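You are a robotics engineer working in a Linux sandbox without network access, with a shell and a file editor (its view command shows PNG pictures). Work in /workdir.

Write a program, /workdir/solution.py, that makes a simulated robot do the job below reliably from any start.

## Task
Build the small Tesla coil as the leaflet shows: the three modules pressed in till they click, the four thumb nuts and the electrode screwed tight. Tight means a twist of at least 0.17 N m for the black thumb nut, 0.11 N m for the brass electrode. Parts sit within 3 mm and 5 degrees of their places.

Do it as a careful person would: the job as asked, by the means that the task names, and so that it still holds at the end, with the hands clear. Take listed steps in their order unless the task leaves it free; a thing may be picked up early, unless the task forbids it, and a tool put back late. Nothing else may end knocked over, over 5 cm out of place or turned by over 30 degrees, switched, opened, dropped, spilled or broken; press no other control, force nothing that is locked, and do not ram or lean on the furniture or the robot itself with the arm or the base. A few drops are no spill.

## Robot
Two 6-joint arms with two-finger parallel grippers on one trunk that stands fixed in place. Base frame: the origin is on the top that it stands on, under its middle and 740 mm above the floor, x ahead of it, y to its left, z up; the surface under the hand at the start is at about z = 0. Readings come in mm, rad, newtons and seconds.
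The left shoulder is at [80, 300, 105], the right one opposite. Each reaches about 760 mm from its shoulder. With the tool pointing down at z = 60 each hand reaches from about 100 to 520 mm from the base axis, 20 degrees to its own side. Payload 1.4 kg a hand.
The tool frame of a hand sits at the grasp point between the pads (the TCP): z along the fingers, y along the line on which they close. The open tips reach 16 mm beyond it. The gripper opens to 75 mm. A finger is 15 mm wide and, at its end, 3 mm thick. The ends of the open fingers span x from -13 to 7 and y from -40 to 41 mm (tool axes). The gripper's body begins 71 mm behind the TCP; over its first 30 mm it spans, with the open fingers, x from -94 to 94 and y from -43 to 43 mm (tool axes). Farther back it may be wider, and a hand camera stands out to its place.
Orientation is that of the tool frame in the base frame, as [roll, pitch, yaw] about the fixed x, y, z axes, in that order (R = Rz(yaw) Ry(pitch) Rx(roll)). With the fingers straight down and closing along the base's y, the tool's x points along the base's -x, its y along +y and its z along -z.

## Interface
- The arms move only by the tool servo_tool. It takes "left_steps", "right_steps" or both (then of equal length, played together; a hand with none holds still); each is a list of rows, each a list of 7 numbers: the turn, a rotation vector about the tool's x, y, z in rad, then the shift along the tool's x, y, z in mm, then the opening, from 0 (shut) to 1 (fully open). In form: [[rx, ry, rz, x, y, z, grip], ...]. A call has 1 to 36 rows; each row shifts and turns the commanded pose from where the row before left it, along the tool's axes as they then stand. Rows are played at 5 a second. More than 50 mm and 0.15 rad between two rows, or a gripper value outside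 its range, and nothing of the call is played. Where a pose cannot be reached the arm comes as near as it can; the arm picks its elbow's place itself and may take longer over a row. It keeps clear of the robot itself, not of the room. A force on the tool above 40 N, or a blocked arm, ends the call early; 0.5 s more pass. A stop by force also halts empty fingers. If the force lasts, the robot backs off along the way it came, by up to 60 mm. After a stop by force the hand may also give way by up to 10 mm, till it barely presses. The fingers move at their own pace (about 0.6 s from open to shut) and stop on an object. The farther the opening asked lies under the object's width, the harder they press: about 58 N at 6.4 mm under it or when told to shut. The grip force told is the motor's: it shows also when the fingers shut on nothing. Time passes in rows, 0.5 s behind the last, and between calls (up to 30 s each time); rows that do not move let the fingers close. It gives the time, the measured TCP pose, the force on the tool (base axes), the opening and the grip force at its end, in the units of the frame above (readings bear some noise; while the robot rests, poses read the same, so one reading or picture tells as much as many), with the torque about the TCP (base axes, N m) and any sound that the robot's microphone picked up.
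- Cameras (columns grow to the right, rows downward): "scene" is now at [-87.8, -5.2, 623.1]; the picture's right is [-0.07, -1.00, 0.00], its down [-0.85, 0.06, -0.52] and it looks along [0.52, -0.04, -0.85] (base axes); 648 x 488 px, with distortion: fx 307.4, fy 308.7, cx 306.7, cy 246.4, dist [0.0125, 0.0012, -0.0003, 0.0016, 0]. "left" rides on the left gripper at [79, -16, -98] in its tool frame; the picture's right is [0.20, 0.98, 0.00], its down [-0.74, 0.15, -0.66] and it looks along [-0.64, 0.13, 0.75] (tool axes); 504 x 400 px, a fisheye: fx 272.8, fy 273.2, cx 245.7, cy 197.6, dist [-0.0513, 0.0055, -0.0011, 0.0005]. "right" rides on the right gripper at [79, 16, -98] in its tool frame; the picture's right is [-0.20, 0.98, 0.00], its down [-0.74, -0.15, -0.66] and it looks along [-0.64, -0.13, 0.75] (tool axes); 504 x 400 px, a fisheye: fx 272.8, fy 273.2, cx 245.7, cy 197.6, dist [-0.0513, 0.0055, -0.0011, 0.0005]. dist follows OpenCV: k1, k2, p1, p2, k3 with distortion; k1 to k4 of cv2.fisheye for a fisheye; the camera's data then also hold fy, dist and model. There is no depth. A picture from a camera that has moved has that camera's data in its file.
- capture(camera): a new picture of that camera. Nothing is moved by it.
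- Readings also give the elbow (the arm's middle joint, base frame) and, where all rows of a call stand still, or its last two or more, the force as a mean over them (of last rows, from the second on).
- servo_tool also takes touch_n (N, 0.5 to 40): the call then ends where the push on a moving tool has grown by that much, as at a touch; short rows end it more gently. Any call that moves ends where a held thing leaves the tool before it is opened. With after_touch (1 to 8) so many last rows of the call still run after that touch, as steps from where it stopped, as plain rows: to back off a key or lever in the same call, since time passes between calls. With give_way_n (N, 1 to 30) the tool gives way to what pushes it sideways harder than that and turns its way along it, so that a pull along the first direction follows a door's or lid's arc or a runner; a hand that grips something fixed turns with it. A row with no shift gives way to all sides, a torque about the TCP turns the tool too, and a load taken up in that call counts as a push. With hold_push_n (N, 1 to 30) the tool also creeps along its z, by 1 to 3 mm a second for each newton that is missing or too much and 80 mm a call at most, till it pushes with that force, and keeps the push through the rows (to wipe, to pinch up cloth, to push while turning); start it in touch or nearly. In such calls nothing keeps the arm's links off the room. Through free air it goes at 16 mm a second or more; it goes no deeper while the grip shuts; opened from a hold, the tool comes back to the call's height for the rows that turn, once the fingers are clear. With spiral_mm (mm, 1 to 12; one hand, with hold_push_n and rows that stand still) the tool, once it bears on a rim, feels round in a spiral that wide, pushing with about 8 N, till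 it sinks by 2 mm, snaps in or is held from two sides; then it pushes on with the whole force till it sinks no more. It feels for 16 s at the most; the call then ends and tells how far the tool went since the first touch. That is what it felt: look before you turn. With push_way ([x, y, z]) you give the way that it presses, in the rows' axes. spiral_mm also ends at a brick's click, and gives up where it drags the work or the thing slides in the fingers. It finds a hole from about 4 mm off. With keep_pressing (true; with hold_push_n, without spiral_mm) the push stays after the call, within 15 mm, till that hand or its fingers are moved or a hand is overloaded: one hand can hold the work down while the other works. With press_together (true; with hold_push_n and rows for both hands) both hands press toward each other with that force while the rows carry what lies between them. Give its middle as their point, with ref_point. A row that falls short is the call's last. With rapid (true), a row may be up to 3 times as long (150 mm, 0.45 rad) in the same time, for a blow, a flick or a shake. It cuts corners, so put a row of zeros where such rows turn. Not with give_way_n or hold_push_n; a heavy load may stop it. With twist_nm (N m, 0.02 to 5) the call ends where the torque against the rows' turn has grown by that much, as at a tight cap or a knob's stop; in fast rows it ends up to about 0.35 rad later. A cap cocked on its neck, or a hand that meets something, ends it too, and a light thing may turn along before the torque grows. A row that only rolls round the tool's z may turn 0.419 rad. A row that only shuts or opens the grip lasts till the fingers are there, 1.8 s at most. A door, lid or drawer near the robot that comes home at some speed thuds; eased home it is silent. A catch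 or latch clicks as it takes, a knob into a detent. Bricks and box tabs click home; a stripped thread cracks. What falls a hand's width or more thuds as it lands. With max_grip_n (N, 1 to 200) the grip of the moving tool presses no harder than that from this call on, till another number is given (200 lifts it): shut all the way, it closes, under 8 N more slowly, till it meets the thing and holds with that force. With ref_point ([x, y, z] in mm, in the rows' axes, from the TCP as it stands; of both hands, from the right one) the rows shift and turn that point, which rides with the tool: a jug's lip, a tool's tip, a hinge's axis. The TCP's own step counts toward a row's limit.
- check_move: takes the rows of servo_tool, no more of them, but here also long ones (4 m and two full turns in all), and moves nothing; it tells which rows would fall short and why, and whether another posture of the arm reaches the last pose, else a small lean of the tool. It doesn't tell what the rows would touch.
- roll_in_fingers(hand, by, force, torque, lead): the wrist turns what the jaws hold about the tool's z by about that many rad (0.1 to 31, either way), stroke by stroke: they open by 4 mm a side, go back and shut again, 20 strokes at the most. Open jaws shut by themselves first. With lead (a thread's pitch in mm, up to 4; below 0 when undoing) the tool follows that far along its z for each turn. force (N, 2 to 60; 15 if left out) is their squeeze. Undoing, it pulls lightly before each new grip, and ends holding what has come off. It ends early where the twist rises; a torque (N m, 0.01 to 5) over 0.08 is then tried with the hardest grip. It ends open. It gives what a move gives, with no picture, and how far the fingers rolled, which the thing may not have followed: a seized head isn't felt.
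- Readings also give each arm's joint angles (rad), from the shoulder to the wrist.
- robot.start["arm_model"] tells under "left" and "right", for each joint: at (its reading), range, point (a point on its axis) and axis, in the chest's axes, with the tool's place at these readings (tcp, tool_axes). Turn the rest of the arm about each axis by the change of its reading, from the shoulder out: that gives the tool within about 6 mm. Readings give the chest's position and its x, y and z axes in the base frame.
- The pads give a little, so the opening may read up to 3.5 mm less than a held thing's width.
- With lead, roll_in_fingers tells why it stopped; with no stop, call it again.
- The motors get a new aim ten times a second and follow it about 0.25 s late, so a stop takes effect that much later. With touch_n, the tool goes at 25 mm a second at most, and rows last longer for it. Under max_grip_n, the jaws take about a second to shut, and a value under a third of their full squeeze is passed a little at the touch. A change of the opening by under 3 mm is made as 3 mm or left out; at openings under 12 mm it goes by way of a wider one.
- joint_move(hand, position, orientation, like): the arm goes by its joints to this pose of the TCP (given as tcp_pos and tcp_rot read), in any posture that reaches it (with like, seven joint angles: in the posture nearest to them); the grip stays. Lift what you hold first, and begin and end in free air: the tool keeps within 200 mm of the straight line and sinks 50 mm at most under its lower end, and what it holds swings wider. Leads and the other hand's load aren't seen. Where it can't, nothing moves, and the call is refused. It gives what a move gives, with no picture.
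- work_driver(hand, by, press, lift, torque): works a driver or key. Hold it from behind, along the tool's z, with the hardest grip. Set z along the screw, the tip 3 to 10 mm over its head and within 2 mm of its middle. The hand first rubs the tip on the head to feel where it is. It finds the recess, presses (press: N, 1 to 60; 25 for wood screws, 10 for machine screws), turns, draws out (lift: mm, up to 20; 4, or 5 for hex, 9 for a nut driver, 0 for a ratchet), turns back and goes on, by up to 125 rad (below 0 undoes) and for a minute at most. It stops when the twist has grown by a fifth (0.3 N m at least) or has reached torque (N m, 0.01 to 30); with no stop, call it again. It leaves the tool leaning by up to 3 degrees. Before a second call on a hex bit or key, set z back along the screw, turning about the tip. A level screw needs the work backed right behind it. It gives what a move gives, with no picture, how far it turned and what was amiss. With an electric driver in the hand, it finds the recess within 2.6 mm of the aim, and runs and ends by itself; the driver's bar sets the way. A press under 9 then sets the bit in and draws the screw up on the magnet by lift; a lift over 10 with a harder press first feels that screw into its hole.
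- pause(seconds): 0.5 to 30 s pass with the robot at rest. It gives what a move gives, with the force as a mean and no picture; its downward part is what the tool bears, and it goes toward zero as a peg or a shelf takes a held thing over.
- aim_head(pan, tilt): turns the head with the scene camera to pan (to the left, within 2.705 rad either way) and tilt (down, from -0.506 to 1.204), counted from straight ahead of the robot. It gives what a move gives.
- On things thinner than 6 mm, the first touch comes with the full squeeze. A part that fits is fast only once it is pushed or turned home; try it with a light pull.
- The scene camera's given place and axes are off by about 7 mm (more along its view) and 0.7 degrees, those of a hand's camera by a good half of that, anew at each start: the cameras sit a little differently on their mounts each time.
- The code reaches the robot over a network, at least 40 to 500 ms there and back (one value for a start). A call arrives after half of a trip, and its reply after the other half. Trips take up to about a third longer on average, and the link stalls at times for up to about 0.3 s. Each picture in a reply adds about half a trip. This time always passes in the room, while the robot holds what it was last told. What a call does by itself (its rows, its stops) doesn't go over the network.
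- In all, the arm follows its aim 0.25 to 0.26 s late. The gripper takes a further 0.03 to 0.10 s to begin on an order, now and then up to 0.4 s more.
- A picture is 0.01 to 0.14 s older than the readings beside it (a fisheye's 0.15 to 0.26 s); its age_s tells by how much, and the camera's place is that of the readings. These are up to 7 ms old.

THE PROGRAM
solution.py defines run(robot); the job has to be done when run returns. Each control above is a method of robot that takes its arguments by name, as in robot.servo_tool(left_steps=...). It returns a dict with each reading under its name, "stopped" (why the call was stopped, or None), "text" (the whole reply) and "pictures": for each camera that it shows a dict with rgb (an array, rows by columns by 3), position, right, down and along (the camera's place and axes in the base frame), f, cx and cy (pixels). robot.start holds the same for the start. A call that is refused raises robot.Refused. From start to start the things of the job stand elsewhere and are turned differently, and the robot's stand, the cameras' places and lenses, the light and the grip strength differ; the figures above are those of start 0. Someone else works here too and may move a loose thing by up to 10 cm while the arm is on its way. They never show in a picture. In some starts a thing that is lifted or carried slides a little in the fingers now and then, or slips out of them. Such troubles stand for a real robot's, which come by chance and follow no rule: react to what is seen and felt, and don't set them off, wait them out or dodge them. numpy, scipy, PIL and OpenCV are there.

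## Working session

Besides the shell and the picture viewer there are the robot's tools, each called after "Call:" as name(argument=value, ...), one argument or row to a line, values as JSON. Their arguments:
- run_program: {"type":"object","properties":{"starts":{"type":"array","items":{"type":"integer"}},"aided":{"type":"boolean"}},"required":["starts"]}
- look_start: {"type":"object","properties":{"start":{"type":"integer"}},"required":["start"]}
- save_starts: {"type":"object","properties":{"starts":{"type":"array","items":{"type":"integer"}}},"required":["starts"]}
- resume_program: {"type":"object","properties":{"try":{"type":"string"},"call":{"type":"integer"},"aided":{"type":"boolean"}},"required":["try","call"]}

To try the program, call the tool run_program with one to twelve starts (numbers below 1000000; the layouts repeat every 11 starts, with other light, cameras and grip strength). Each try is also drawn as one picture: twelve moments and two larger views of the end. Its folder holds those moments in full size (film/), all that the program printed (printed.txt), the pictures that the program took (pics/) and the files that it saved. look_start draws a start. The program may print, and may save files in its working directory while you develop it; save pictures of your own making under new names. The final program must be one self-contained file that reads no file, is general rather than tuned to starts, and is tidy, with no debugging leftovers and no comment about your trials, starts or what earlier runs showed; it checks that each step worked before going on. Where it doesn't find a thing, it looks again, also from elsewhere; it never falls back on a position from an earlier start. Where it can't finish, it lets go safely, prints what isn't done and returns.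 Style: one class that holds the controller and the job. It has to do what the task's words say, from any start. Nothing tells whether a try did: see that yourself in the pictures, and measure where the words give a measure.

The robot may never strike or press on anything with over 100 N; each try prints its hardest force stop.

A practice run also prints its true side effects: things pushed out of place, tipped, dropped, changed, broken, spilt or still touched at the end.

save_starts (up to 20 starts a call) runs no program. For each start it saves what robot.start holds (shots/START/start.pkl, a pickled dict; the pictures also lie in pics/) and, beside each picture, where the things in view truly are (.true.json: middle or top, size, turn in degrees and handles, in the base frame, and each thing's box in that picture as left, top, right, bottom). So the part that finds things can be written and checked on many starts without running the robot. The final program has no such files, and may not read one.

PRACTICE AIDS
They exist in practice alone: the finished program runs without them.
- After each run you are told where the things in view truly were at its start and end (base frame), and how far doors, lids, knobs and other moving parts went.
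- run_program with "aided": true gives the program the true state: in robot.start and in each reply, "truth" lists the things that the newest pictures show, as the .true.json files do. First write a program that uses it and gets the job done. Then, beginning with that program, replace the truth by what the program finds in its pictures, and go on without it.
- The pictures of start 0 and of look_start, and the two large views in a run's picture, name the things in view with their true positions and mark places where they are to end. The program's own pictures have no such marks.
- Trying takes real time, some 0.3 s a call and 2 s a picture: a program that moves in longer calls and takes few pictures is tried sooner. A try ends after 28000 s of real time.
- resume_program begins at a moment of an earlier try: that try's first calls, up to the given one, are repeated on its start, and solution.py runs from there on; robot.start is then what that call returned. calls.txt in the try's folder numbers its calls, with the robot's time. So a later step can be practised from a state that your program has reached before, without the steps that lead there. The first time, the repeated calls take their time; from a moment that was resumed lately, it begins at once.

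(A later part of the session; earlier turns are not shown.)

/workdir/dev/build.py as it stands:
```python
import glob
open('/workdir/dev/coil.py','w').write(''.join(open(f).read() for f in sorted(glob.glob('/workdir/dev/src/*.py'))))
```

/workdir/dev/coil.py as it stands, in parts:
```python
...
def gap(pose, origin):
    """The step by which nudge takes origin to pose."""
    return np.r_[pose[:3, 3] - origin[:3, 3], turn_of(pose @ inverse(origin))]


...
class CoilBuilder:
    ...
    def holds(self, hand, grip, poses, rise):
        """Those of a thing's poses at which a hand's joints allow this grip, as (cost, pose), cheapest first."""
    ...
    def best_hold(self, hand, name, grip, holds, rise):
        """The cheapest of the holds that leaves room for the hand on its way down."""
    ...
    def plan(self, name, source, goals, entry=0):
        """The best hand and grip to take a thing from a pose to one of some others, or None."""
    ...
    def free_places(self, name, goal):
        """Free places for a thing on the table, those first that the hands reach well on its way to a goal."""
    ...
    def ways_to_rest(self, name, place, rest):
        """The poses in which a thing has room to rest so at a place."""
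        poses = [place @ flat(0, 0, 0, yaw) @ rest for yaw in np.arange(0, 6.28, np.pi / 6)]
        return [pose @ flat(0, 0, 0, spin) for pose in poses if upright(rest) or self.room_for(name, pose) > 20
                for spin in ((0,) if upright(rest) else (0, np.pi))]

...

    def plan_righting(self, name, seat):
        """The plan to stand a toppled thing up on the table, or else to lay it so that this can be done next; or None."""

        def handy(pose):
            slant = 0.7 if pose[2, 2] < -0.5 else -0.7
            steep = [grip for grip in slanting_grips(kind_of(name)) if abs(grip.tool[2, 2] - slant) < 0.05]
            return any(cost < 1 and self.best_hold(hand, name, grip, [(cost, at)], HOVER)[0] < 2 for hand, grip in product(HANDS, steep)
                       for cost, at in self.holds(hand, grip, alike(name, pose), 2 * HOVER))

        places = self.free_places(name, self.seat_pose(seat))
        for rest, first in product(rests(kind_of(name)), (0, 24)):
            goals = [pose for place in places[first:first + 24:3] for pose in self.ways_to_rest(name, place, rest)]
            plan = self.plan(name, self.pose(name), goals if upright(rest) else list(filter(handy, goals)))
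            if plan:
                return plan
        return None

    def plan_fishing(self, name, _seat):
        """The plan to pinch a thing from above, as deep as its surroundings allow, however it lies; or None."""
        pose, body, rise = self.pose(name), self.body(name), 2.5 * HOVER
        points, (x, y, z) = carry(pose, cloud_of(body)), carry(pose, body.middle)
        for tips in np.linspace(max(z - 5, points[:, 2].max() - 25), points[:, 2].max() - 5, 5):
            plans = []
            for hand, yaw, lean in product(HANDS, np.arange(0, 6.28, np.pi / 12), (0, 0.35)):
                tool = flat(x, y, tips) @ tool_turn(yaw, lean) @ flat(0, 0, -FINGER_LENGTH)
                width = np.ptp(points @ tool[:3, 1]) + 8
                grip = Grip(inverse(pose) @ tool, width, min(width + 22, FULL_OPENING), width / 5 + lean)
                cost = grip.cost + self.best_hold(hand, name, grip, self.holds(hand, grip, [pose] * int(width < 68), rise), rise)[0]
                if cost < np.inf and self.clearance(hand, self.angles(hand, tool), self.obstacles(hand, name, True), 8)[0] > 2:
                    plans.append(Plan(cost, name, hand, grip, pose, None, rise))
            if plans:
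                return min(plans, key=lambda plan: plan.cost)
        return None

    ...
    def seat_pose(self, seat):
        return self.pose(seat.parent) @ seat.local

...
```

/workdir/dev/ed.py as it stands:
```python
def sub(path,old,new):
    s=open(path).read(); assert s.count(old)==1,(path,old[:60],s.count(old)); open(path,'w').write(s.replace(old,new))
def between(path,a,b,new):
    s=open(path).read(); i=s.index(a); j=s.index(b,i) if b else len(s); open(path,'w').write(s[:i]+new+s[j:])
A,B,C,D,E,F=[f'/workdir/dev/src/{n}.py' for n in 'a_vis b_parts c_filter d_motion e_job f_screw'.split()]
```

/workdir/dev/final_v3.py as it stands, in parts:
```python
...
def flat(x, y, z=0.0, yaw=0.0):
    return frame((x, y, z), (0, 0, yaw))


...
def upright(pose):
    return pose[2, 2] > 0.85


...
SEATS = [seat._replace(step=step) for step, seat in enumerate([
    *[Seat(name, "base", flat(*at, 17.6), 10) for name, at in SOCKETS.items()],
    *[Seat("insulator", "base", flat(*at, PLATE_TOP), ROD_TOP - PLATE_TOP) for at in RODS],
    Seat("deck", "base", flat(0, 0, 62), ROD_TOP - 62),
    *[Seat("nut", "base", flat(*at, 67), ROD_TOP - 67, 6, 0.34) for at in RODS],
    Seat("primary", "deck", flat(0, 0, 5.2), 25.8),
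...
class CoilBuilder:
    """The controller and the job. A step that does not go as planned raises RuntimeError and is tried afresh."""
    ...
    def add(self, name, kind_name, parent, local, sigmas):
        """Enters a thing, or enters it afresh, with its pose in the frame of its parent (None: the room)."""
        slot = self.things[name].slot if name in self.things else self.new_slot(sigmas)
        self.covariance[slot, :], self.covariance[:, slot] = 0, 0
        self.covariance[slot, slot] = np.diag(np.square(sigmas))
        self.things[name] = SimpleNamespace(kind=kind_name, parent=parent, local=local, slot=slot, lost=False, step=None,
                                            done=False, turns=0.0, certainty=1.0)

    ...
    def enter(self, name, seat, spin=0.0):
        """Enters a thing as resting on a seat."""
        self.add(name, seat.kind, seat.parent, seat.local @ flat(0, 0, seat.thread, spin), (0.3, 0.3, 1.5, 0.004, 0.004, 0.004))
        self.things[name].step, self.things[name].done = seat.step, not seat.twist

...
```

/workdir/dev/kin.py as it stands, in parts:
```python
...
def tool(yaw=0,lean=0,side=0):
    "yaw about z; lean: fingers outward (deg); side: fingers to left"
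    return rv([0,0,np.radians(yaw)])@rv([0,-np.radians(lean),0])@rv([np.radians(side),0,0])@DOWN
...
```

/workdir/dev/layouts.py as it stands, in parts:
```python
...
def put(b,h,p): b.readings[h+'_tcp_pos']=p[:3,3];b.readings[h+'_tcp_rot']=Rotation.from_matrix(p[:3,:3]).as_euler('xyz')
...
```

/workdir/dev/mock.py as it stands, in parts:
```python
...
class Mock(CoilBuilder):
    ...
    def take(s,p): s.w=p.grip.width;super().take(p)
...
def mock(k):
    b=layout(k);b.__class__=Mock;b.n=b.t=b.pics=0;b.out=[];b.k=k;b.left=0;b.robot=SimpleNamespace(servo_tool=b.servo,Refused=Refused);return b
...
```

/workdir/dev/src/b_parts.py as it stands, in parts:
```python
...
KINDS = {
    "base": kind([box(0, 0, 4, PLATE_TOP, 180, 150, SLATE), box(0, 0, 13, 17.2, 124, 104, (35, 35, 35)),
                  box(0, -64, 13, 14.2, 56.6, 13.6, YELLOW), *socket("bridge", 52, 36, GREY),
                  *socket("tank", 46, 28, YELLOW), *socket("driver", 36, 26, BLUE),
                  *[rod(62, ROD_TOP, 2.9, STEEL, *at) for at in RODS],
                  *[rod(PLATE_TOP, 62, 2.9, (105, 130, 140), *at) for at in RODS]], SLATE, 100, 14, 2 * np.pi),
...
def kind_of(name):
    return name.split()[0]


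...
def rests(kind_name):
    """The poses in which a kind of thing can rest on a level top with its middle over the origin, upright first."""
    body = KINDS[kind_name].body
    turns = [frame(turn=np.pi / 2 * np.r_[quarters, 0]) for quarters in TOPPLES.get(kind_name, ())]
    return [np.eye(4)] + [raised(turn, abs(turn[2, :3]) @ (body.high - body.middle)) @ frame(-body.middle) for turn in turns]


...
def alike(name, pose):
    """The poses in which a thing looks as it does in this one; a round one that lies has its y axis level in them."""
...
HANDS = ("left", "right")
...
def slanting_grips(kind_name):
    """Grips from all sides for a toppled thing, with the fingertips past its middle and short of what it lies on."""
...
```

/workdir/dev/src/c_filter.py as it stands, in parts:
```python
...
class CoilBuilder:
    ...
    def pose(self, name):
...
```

View /tmp/m51.png

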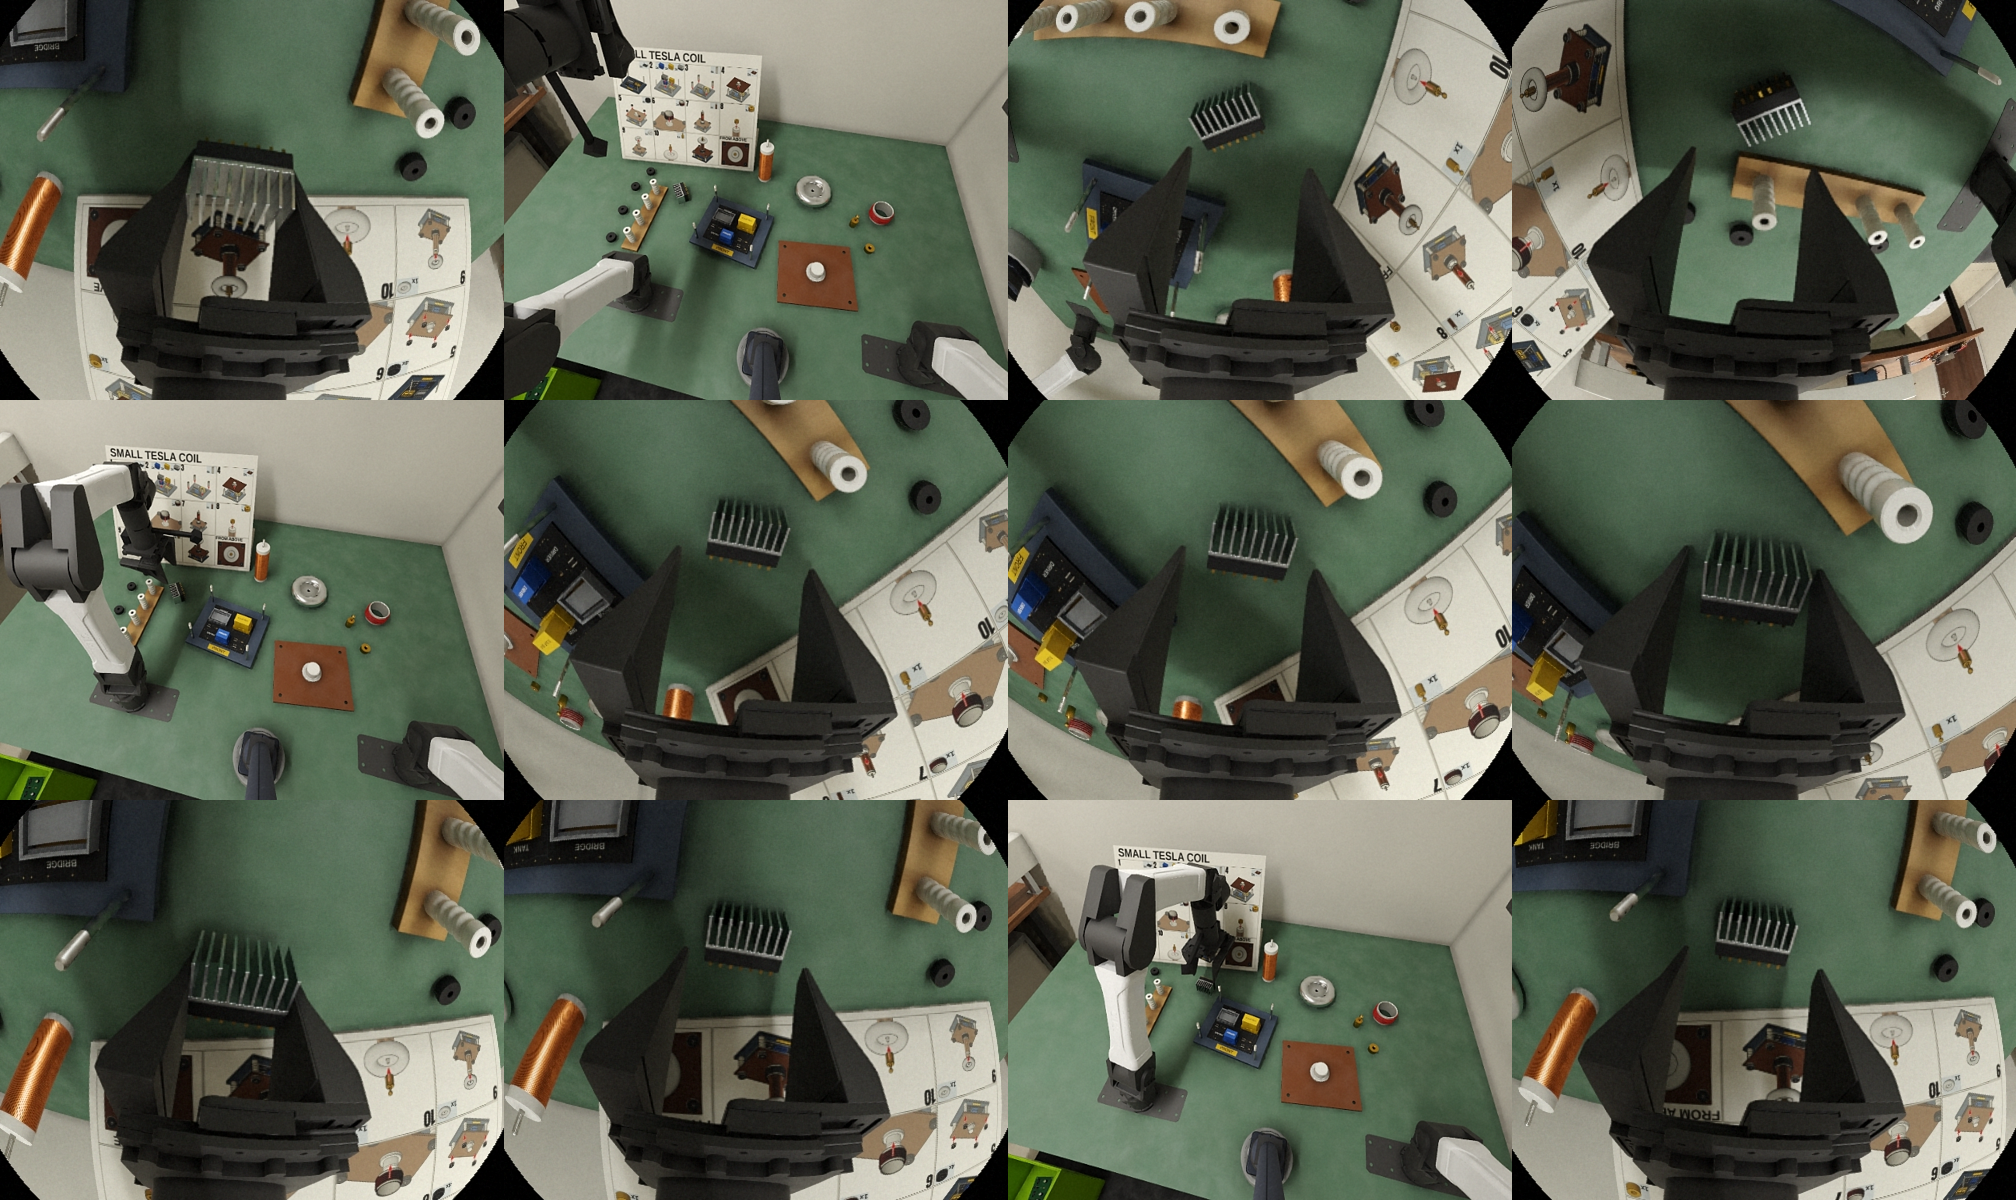

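```bash
cd /workdir/dev; grep -n "self.barred" src/*.py | head; grep -n "^def gap" -A5 src/*.py; sed -n 107,116p src/b_parts.py; grep -n "^TOPPLES" -A3 src/b_parts.py
cp -r src /tmp/src_v3
python3 - <<'E'
from ed import *
s=open(E).read()
a=s.index("    def plan_righting(");b=s.index("    def plan_fishing(")
new='''    def plan_righting(self, name, seat):
        """The plan to stand a toppled thing up on the table, or else to lay it so that this can be done next; or None."""
        source, places, rise = self.pose(name), self.free_places(name, self.seat_pose(seat)), KINDS[kind_of(name)].rise + 12
        standing = [pose for place in places for pose in self.ways_to_rest(name, place, np.eye(4))]
        if plan := self.plan(name, source, standing[:288]) or self.plan(name, source, standing[288:]):
            return plan
        self.dead_ends += [(name, pose) for pose in alike(name, source)]

        def easy(hand, grip, poses, limit):
            return self.best_hold(hand, name, grip, self.holds(hand, grip, poses, rise), rise)[0] < limit

        def handy(pose, limit):
            steps = [gap(pose, end) for other, end in self.dead_ends if other == name]
            return all(np.linalg.norm(step[:3]) > 40 or np.linalg.norm(step[3:]) > 0.4 for step in steps) and any(
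                easy(hand, grip, alike(name, pose), limit) for hand, grip in (from_below if pose[2, 2] < -0.5 else from_above))

        slanting = list(product(HANDS, slanting_grips(kind_of(name))))
        from_below = [(hand, grip) for hand, grip in slanting if abs(grip.tool[2, 2] - 0.7) < 0.05]
        from_above = [(hand, grip) for hand, grip in slanting if abs(grip.tool[2, 2] + 0.7) < 0.05 and easy(hand, grip, standing, np.inf)]
        for limit, rest, first in product((1.5, 4), rests(kind_of(name))[1:], (0, 24, 48)):
            goals = [pose for place in places[first:first + 24:2] for pose in self.ways_to_rest(name, place, rest) if handy(pose, limit)]
            if plan := self.plan(name, source, goals):
                return plan
        return None

'''
open(E,'w').write(s[:a]+new+s[b:])
E
grep -n "self.barred" src/c_filter.py src/d_motion.py | head -3
```

```text
src/c_filter.py:23:        self.barred, self.inspected = [], []  # postures that a hand did not get to; spots at which a lost thing was sought
src/d_motion.py:57:                self.barred.append((hand, self.angles(hand, pose)))
src/e_job.py:152:                barred = any(other == hand and np.abs(low - angles).max() < 0.15 for other, angles in self.barred)
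src/e_job.py:439:        self.barred.clear()
src/a_vis.py:61:def gap(pose, origin):
src/a_vis.py-62-    """The step by which nudge takes origin to pose."""
src/a_vis.py-63-    return np.r_[pose[:3, 3] - origin[:3, 3], turn_of(pose @ inverse(origin))]
src/a_vis.py-64-
src/a_vis.py-65-
src/a_vis.py-66-def span(step):
def alike(name, pose):
    """The poses in which a thing looks as it does in this one; a round one that lies has its y axis level in them."""
    turn = KINDS[kind_of(name)].turn
    if turn or abs(pose[2, 2]) > 0.85:
        return [pose @ flat(0, 0, 0, spin) for spin in np.arange(0, 6.28, turn or np.pi / 12)]
    ends = [pose, flipped(name, pose)] if kind_of(name) in REVERSIBLE else [pose]
    return [end @ flat(0, 0, 0, np.arctan2(end[2, 1], end[2, 0]) + spin) for end in ends for spin in (0, np.pi)]


def spun_like(name, pose, model):
76:TOPPLES = {**dict.fromkeys(SOCKETS, ((1, 0), (0, 1), (2, 0))), "nut": ((0, 1), (2, 0)),
77-           **dict.fromkeys((*REVERSIBLE, "secondary", "electrode"), ((0, 1),))}
78-NAMES = ["leaflet"] + [name if spec.count == 1 else f"{name} {k + 1}"
79-                       for name, spec in KINDS.items() if name != "leaflet" for k in range(spec.count)]
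src/c_filter.py:23:        self.barred, self.inspected = [], []  # postures that a hand did not get to; spots at which a lost thing was sought
src/d_motion.py:57:                self.barred.append((hand, self.angles(hand, pose)))
```

```bash
cd /workdir/dev; python3 - <<'E'
from ed import *
sub(C,"        self.barred, self.inspected = [], []  # postures that a hand did not get to; spots at which a lost thing was sought\n",
"        self.barred, self.inspected = [], []  # postures that a hand did not get to; spots at which a lost thing was sought\n        self.dead_ends = []  # poses from which a toppled thing could not be stood up\n")
sub(E,"        self.barred.clear()\n","        self.barred, self.dead_ends = [], []\n")
E
python3 build.py; cat > t51f.py <<'E'
from mock import *
import final_v3
L=lambda T:f'{np.degrees(np.arccos(-T[2,2]))*-np.sign(T[2,0]):.0f}'
part=int(sys.argv[1])
cases=[(7,'bridge',379,246,-100,1),(7,'bridge',379,246,80,1),(7,'bridge',160,162,-100,2),(7,'bridge',379,246,-40,3),(7,'secondary',200,100,30,1),(7,'electrode',200,-50,30,1)][part::2]
for k,name,x,y,yaw,r in cases:
    b=mock(k)
    for n,s in (('driver',0),('tank',1)): b.enter(n,SEATS[s])
    seat=next(s for s in SEATS if s.kind==name and (s.parent in b.things))
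    p=flat(x,y,0,np.radians(yaw))@rests(name)[r];b.add(name,name,None,p,np.zeros(6));print(k,name,x,y,yaw,r,flush=True)
    for _ in range(4):
        t=time.time();q=CoilBuilder.plan_righting(b,name,seat)
        print('  ',q and (q.hand,round(float(q.cost),1),q.grip.width,L(q.take@q.grip.tool),L(q.put@q.grip.tool),f(q.put[:3,3],0),f(q.put[:3,2],2)),f'{time.time()-t:.0f}s',flush=True)
        if not q or upright(q.put): break
        b.add(name,name,None,q.put,np.zeros(6))
E
(timeout 100 python3 t51f.py 0 > /tmp/f0 2>&1 & timeout 100 python3 t51f.py 1 > /tmp/f1 2>&1; wait); cat /tmp/f0 /tmp/f1
```

```text
7 bridge 379 246 -100 1
   ('left', 0.7, 46, '-0', '-0', '[339 297 15]', '[-0.98 0.18 0.00]') 18s
   ('left', 3.4, 46, '45', '-45', '[140 120 0]', '[0.00 0.00 1.00]') 2s
7 bridge 160 162 -100 2
   ('right', 1.9, 30, '45', '-45', '[260 -360 0]', '[0.00 0.00 1.00]') 3s
7 secondary 200 100 30 1
   None 12s
7 bridge 379 246 80 1
   ('left', 0.9, 46, '0', '0', '[413 319 15]', '[-0.18 -0.98 0.00]') 17s
   ('left', 3.3, 46, '45', '-45', '[140 120 0]', '[0.00 0.00 1.00]') 2s
7 bridge 379 246 -40 3
   ('left', 0.7, 30, '18', '18', '[410 300 34]', '[-0.00 -0.00 -1.00]') 51s
```

```bash
cd /workdir/dev; python3 - <<'E'
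from ed import *
s=open(E).read()
a=s.index("    def plan_righting(");b=s.index("    def plan_fishing(")
new='''    def plan_righting(self, name, seat):
        """The plan to stand a toppled thing up on the table, or else to lay it so that this can be done next; or None."""
        source, places, rise = self.pose(name), self.free_places(name, self.seat_pose(seat)), KINDS[kind_of(name)].rise + 12
        standing = [pose for place in places for pose in self.ways_to_rest(name, place, np.eye(4))]
        if plan := self.plan(name, source, standing[:len(standing) // 3]) or self.plan(name, source, standing[len(standing) // 3:]):
            return plan
        self.dead_ends += [(name, pose) for pose in alike(name, source)]

        def cost(hand, grip, poses):
            return self.best_hold(hand, name, grip, self.holds(hand, grip, poses, rise), rise)[0]

        def handy(pose):
            steps = [gap(pose, end) for other, end in self.dead_ends if other == name]
            fresh = all(np.linalg.norm(step[:3]) > 40 or np.linalg.norm(step[3:]) > 0.4 for step in steps)
            return fresh and any(cost(*hold, alike(name, pose)) < 1.8 for hold in (from_below if pose[2, 2] < -0.5 else from_above))

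        slanting = list(product(HANDS, slanting_grips(kind_of(name))))
        from_below = [(hand, grip) for hand, grip in slanting if abs(grip.tool[2, 2] - 0.7) < 0.05]
        from_above = [(hand, grip) for hand, grip in slanting if abs(grip.tool[2, 2] + 0.7) < 0.05 and cost(hand, grip, standing) < np.inf]
        for rest, first in product(rests(kind_of(name))[1:], (0, 24, 48)):
            goals = [pose for place in places[first:first + 24:2] for pose in self.ways_to_rest(name, place, rest)]
            if plan := self.plan(name, source, list(filter(handy, goals))):
                return plan
        return None

'''
open(E,'w').write(s[:a]+new+s[b:])
E
python3 build.py; cat > t51f.py <<'E'
from mock import *
L=lambda T:f'{np.degrees(np.arccos(-T[2,2]))*-np.sign(T[2,0]):.0f}'
part=int(sys.argv[1])
cases=[(7,'bridge',379,246,-100,1),(0,'electrode',0,0,30,1),(7,'bridge',379,246,80,1),(3,'insulator 1',0,0,100,1),(2,'secondary',0,0,200,1),(4,'nut 1',0,0,200,1),(5,'tank',0,0,10,1),(1,'driver',0,0,70,2)][part::2]
for k,name,x,y,yaw,r in cases:
    b=mock(k)
    if k==7:
        for n,s in (('driver',0),('tank',1)): b.enter(n,SEATS[s])
    else: x,y=b.free_places(name,b.pose(name))[5][:2,3]
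    seat=next(s for s in SEATS if s.kind==kind_of(name) and (s.parent in b.things))
    p=flat(x,y,0,np.radians(yaw))@rests(kind_of(name))[r];b.add(name,kind_of(name),None,p,np.zeros(6));print(k,name,x,y,yaw,r,flush=True)
    for _ in range(4):
        t=time.time();q=CoilBuilder.plan_righting(b,name,seat)
        print('  ',q and (q.hand,round(float(q.cost),1),q.grip.width,L(q.take@q.grip.tool),L(q.put@q.grip.tool),f(q.put[:3,3],0),f(q.put[:3,2],2)),f'{time.time()-t:.0f}s',flush=True)
        if not q or upright(q.put): break
        b.add(name,kind_of(name),None,q.put,np.zeros(6))
E
(timeout 80 python3 t51f.py 0 > /tmp/f0 2>&1 & timeout 80 python3 t51f.py 1 > /tmp/f1 2>&1; wait); cat /tmp/f0 /tmp/f1; python3 -m pyflakes coil.py; awk 'length>140' coil.py | wc -l;  awk 'length>140' final_v3.py | wc -l
```

```text
7 bridge 379 246 -100 1
   ('left', 0.7, 46, '-0', '-0', '[339 297 15]', '[-0.98 0.18 0.00]') 18s
   ('left', 3.4, 46, '45', '-45', '[140 120 0]', '[0.00 0.00 1.00]') 2s
7 bridge 379 246 80 1
   ('left', 0.9, 46, '0', '0', '[413 319 15]', '[-0.18 -0.98 0.00]') 17s
   ('left', 3.3, 46, '45', '-45', '[140 120 0]', '[0.00 0.00 1.00]') 2s
2 secondary 140.0 -120.0 200 1
   ('right', 4.4, 37.5, '36', '-54', '[350 -240 0]', '[0.00 0.00 1.00]') 2s
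5 tank 350.0 330.0 10 1
   ('left', 7.2, 40, '36', '-54', '[170 120 0]', '[0.00 0.00 1.00]') 1s
0 electrode 350.0 -360.0 30 1
   ('right', 0.7, 18, '0', '0', '[415 -339 9]', '[-0.25 -0.97 0.00]') 8s
   ('right', 3.4, 18, '45', '-45', '[350 -300 0]', '[0.00 0.00 1.00]') 2s
3 insulator 1 320.0 240.0 100 1
   ('left', 0.9, 18, '-36', '54', '[290 180 0]', '[0.00 0.00 1.00]') 3s
4 nut 1 290.0 300.0 200 1
   ('left', 1.2, 24.4, '45', '-45', '[260 240 0]', '[0.00 0.00 1.00]') 1s
1 driver 380.0 -150.0 70 2
   ('left', 1.7, 20, '45', '-45', '[170 150 0]', '[0.00 0.00 1.00]') 1s
0
0
python3.13: No module named pyflakes
```

```bash
cd /workdir; cp dev/coil.py dev/final_v4.py; cp dev/coil.py solution.py; python3 -c "import ast;ast.parse(open('solution.py').read())"; diff dev/final_v3.py solution.py | grep -c '^[<>]'; for d in runs/03[0-9]_* runs/04*; do echo "$d first=$(stat -c %y $d/solution.py | cut -c12-19) last=$(stat -c %y $d/calls.txt | cut -c12-19) pic0=$(ls -t $d/pics | tail -1 | xargs -I{} stat -c %y $d/pics/{} | cut -c12-19) calls=$(wc -l < $d/calls.txt)"; done
```

```text
31
runs/030_start12 first=12:18:31 last=00:00:00 pic0=00:00:00 calls=670
runs/030_start17 first=12:18:31 last=00:00:00 pic0=00:00:00 calls=616
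runs/030_start20 first=12:18:31 last=00:00:00 pic0=00:00:00 calls=625
runs/030_start22 first=12:18:32 last=00:00:00 pic0=00:00:00 calls=573
runs/031_start13 first=13:24:49 last=00:00:00 pic0=00:00:00 calls=338
runs/031_start15 first=13:24:49 last=00:00:00 pic0=00:00:00 calls=264
runs/031_start18 first=13:24:50 last=00:00:00 pic0=00:00:00 calls=637
runs/031_start19 first=13:24:50 last=00:00:00 pic0=00:00:00 calls=343
runs/032_start24 first=15:04:09 last=00:00:00 pic0=00:00:00 calls=583
runs/032_start25 first=15:04:09 last=00:00:00 pic0=00:00:00 calls=609
runs/032_start26 first=15:04:07 last=00:00:00 pic0=00:00:00 calls=119
runs/032_start29 first=15:04:09 last=00:00:00 pic0=00:00:00 calls=572
runs/033_start26 first=16:20:56 last=00:00:00 pic0=00:00:00 calls=50
runs/034_start26 first=16:25:14 last=00:00:00 pic0=00:00:00 calls=156
runs/035_start0 first=16:46:09 last=00:00:00 pic0=00:00:00 calls=58
runs/035_start1 first=16:46:08 last=00:00:00 pic0=00:00:00 calls=53
runs/035_start2 first=16:46:08 last=00:00:00 pic0=00:00:00 calls=2
runs/035_start3 first=16:46:08 last=00:00:00 pic0=00:00:00 calls=2
runs/036_start27 first=16:54:35 last=00:00:00 pic0=00:00:00 calls=578
runs/036_start30 first=16:54:35 last=00:00:00 pic0=00:00:00 calls=656
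runs/036_start32 first=16:54:35 last=00:00:00 pic0=00:00:00 calls=606
runs/036_start37 first=16:54:35 last=00:00:00 pic0=00:00:00 calls=614
runs/037_start33 first=17:56:59 last=00:00:00 pic0=00:00:00 calls=605
runs/037_start39 first=17:56:58 last=00:00:00 pic0=00:00:00 calls=648
runs/037_start40 first=17:56:59 last=00:00:00 pic0=00:00:00 calls=755
runs/037_start43 first=17:56:59 last=00:00:00 pic0=00:00:00 calls=580
runs/040_start102 first=19:08:36 last=00:00:00 pic0=00:00:00 calls=11
runs/040_start103 first=19:08:10 last=00:00:00 pic0=00:00:00 calls=11
runs/040_start105 first=19:08:41 last=00:00:00 pic0=00:00:00 calls=11
runs/040_start106 first=19:08:09 last=00:00:00 pic0=00:00:00 calls=11
runs/040_start107 first=19:08:12 last=00:00:00 pic0=00:00:00 calls=28
runs/040_start108 first=19:08:38 last=00:00:00 pic0=00:00:00 calls=15
runs/040_start117 first=19:08:34 last=00:00:00 pic0=00:00:00 calls=11
runs/040_start119 first=19:08:11 last=00:00:00 pic0=00:00:00 calls=18
runs/041_start34 first=19:15:51 last=00:00:00 pic0=00:00:00 calls=757
runs/041_start41 first=19:15:52 last=00:00:00 pic0=00:00:00 calls=679
runs/041_start42 first=19:15:51 last=00:00:00 pic0=00:00:00 calls=623
runs/041_start51 first=19:15:51 last=00:00:00 pic0=00:00:00 calls=945
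```

Call:
run_program(
  starts=[51,35],
)

```text
start 51: the program ran to its end; ended at 1258 s after 578 calls; force stops 0; side effects: none; picture: runs/042_start51/film.png
truly, at the start (base frame, mm): coil base middle [267.0, 125.0, 41.0], turned -100.0 degrees; white insulator middle [232.0, 368.0, 34.0], turned -91.0 degrees; white insulator middle [282.0, 367.0, 34.0], turned -91.0 degrees; white insulator middle [332.0, 366.0, 34.0], turned -91.0 degrees; brown deck plate middle [201.0, -96.0, 16.0], turned -83.0 degrees; red primary coil middle [395.0, -256.0, 17.0], turned -91.0 degrees; slim secondary coil middle [461.0, 73.0, 72.0], turned -93.0 degrees; brass collar middle [290.0, -224.0, 6.0], turned -111.0 degrees; small toroid middle [431.0, -71.0, 14.0], turned -119.0 degrees; finned bridge module middle [145.0, 245.0, 17.0], turned -93.0 degrees; yellow tank capacitor middle [222.0, 304.0, 17.0], turned -108.0 degrees; blue driver module middle [405.0, 142.0, 13.0], turned -93.0 degrees; black thumb nut middle [401.0, 417.0, 7.0], turned 150.0 degrees; black thumb nut middle [340.0, 439.0, 7.0], turned 159.0 degrees; black thumb nut middle [258.0, 438.0, 7.0], turned -151.0 degrees; black thumb nut middle [177.0, 429.0, 7.0], turned -153.0 degrees
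truly, at the end (base frame, mm): coil base middle [267.0, 125.0, 41.0], turned -100.0 degrees; white insulator middle [196.0, 61.0, 38.0], turned 145.0 degrees; white insulator middle [220.0, 207.0, 38.0], turned -130.0 degrees; brown deck plate middle [267.0, 125.0, 77.0], turned -100.0 degrees; red primary coil middle [268.0, 125.0, 84.0], turned -31.0 degrees; slim secondary coil middle [267.0, 125.0, 145.0], turned -110.0 degrees; small toroid middle [267.0, 125.0, 206.0], turned -154.0 degrees; black thumb nut middle [313.0, 42.0, 73.0], turned 49.0 degrees; black thumb nut middle [337.0, 188.0, 73.0], turned 87.0 degrees; black thumb nut middle [221.0, 207.0, 73.0], turned 112.0 degrees; black thumb nut middle [196.0, 61.0, 73.0], turned 45.0 degrees; brass electrode middle [267.0, 125.0, 229.0], turned 135.0 degrees; insulator rack middle [257.0, 368.0, 11.0], turned -92.0 degrees; coil leaflet middle [549.0, 329.0, 133.0], turned -85.0 degrees
The coil is built.

start 35: the program ran to its end; ended at 1376 s after 644 calls; force stops 0; side effects: none; picture: runs/042_start35/film.png
truly, at the start (base frame, mm): coil base middle [299.0, -69.0, 41.0], turned -103.0 degrees; white insulator middle [215.0, 145.0, 34.0], turned -84.0 degrees; white insulator middle [264.0, 150.0, 34.0], turned -84.0 degrees; white insulator middle [314.0, 155.0, 34.0], turned -84.0 degrees; white insulator middle [364.0, 160.0, 34.0], turned -84.0 degrees; brown deck plate middle [221.0, -293.0, 16.0], turned -85.0 degrees; red primary coil middle [297.0, -443.0, 17.0], turned -106.0 degrees; slim secondary coil middle [464.0, -183.0, 72.0], turned -60.0 degrees; small toroid middle [417.0, -325.0, 14.0], turned -68.0 degrees; finned bridge module middle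 [136.0, 82.0, 17.0], turned -104.0 degrees; yellow tank capacitor middle [216.0, 80.0, 17.0], turned -69.0 degrees; blue driver module middle [346.0, 85.0, 13.0], turned -94.0 degrees; black thumb nut middle [392.0, 279.0, 7.0], turned 172.0 degrees; black thumb nut middle [371.0, 214.0, 7.0], turned 168.0 degrees; black thumb nut middle [153.0, 200.0, 7.0], turned 150.0 degrees; black thumb nut middle [277.0, 219.0, 7.0], turned -177.0 degrees
truly, at the end (base frame, mm): coil base middle [299.0, -68.0, 41.0], turned -102.0 degrees; white insulator middle [226.0, -127.0, 38.0], turned -113.0 degrees; white insulator middle [257.0, 16.0, 38.0], turned -107.0 degrees; white insulator middle [341.0, -154.0, 38.0], turned -103.0 degrees; white insulator middle [373.0, -9.0, 38.0], turned -92.0 degrees; brown deck plate middle [300.0, -68.0, 77.0], turned -103.0 degrees; red primary coil middle [301.0, -68.0, 84.0], turned -62.0 degrees; slim secondary coil middle [301.0, -68.0, 145.0], turned -31.0 degrees; small toroid middle [301.0, -68.0, 206.0], turned -19.0 degrees; finned bridge module middle [322.0, -41.0, 35.0], turned -102.0 degrees; yellow tank capacitor middle [308.0, -105.0, 35.0], turned -103.0 degrees; blue driver module middle [266.0, -61.0, 31.0], turned -103.0 degrees; black thumb nut middle [258.0, 17.0, 73.0], turned -156.0 degrees; black thumb nut middle [341.0, -153.0, 73.0], turned 126.0 degrees; black thumb nut middle [226.0, -128.0, 73.0], turned -178.0 degrees; black thumb nut middle [373.0, -9.0, 73.0], turned 126.0 degrees
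Setback: the nut 4 is not where it was.
The coil is built.
```

```bash
cd /workdir; cmp solution.py dev/final_v4.py && cmp solution.py runs/042_start35/solution.py && echo same; cat runs/042_start51/printed.txt runs/042_start35/printed.txt
```

```text
same
The coil is built.
Setback: the nut 4 is not where it was.
The coil is built.
```

View /workdir/runs/042_start51/film.png

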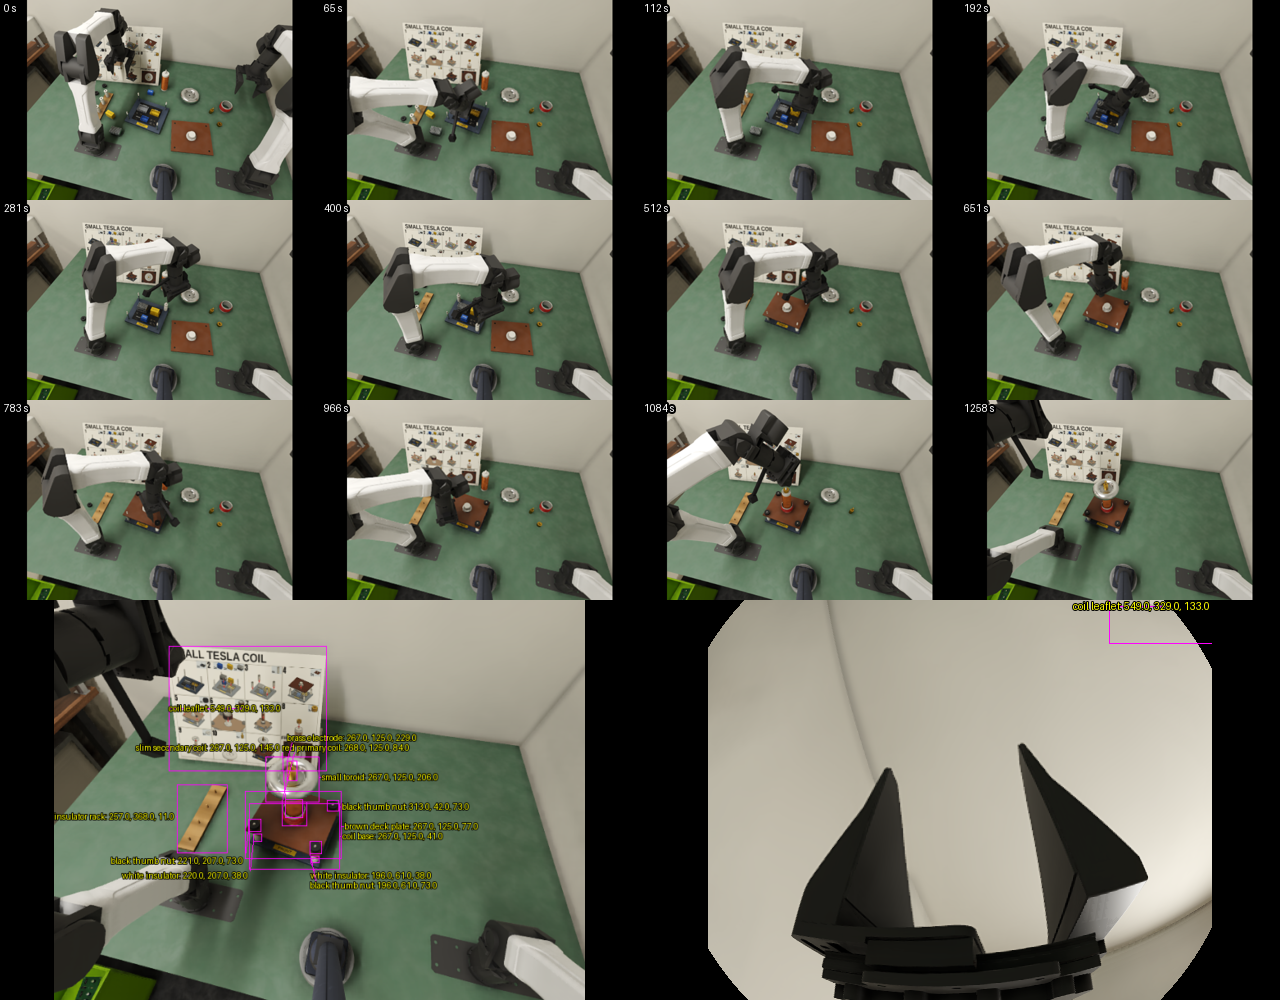

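View /workdir/runs/042_start35/film.png

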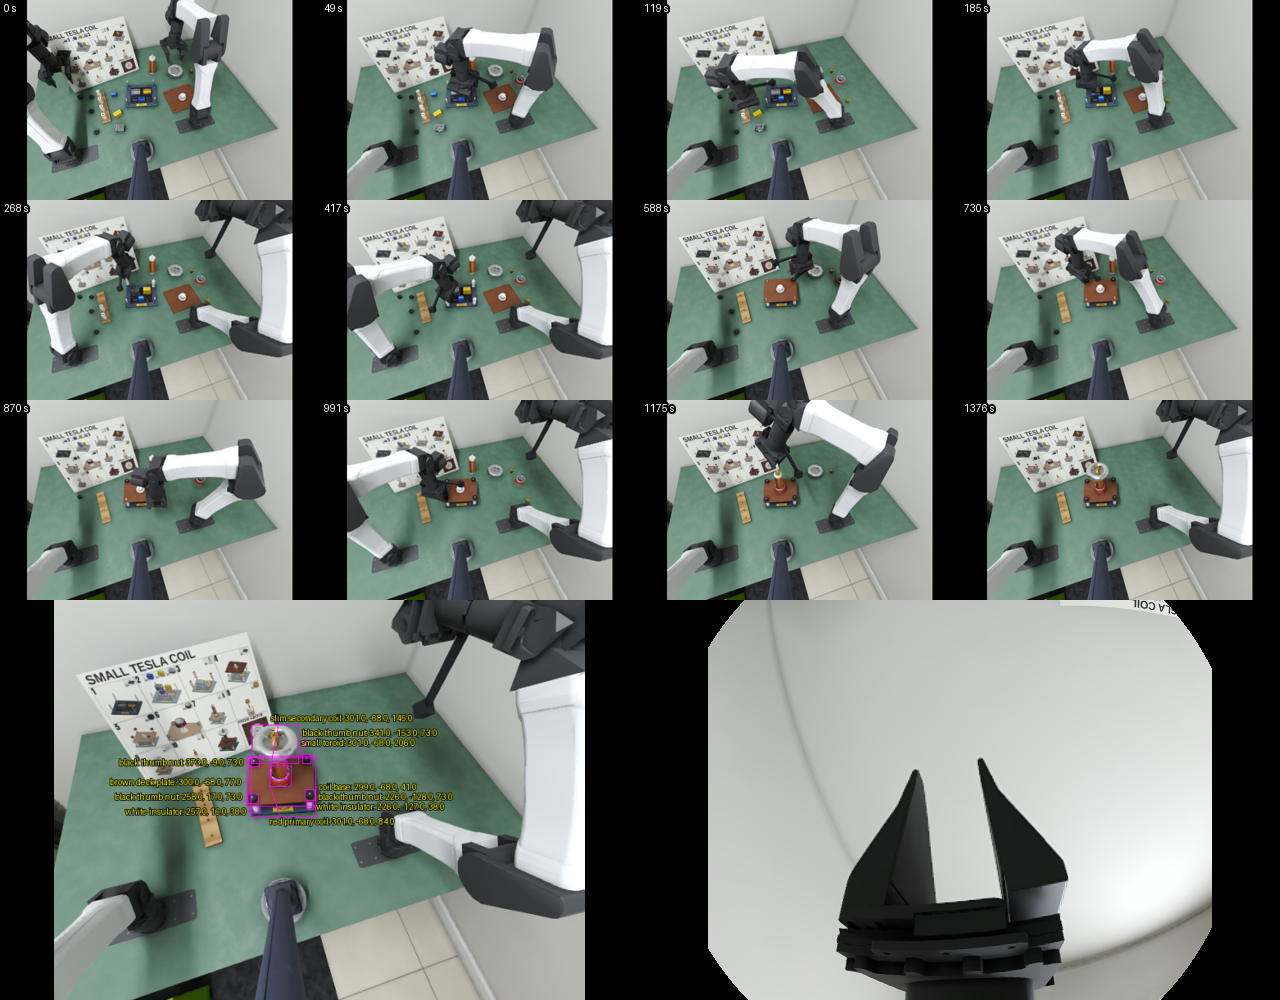

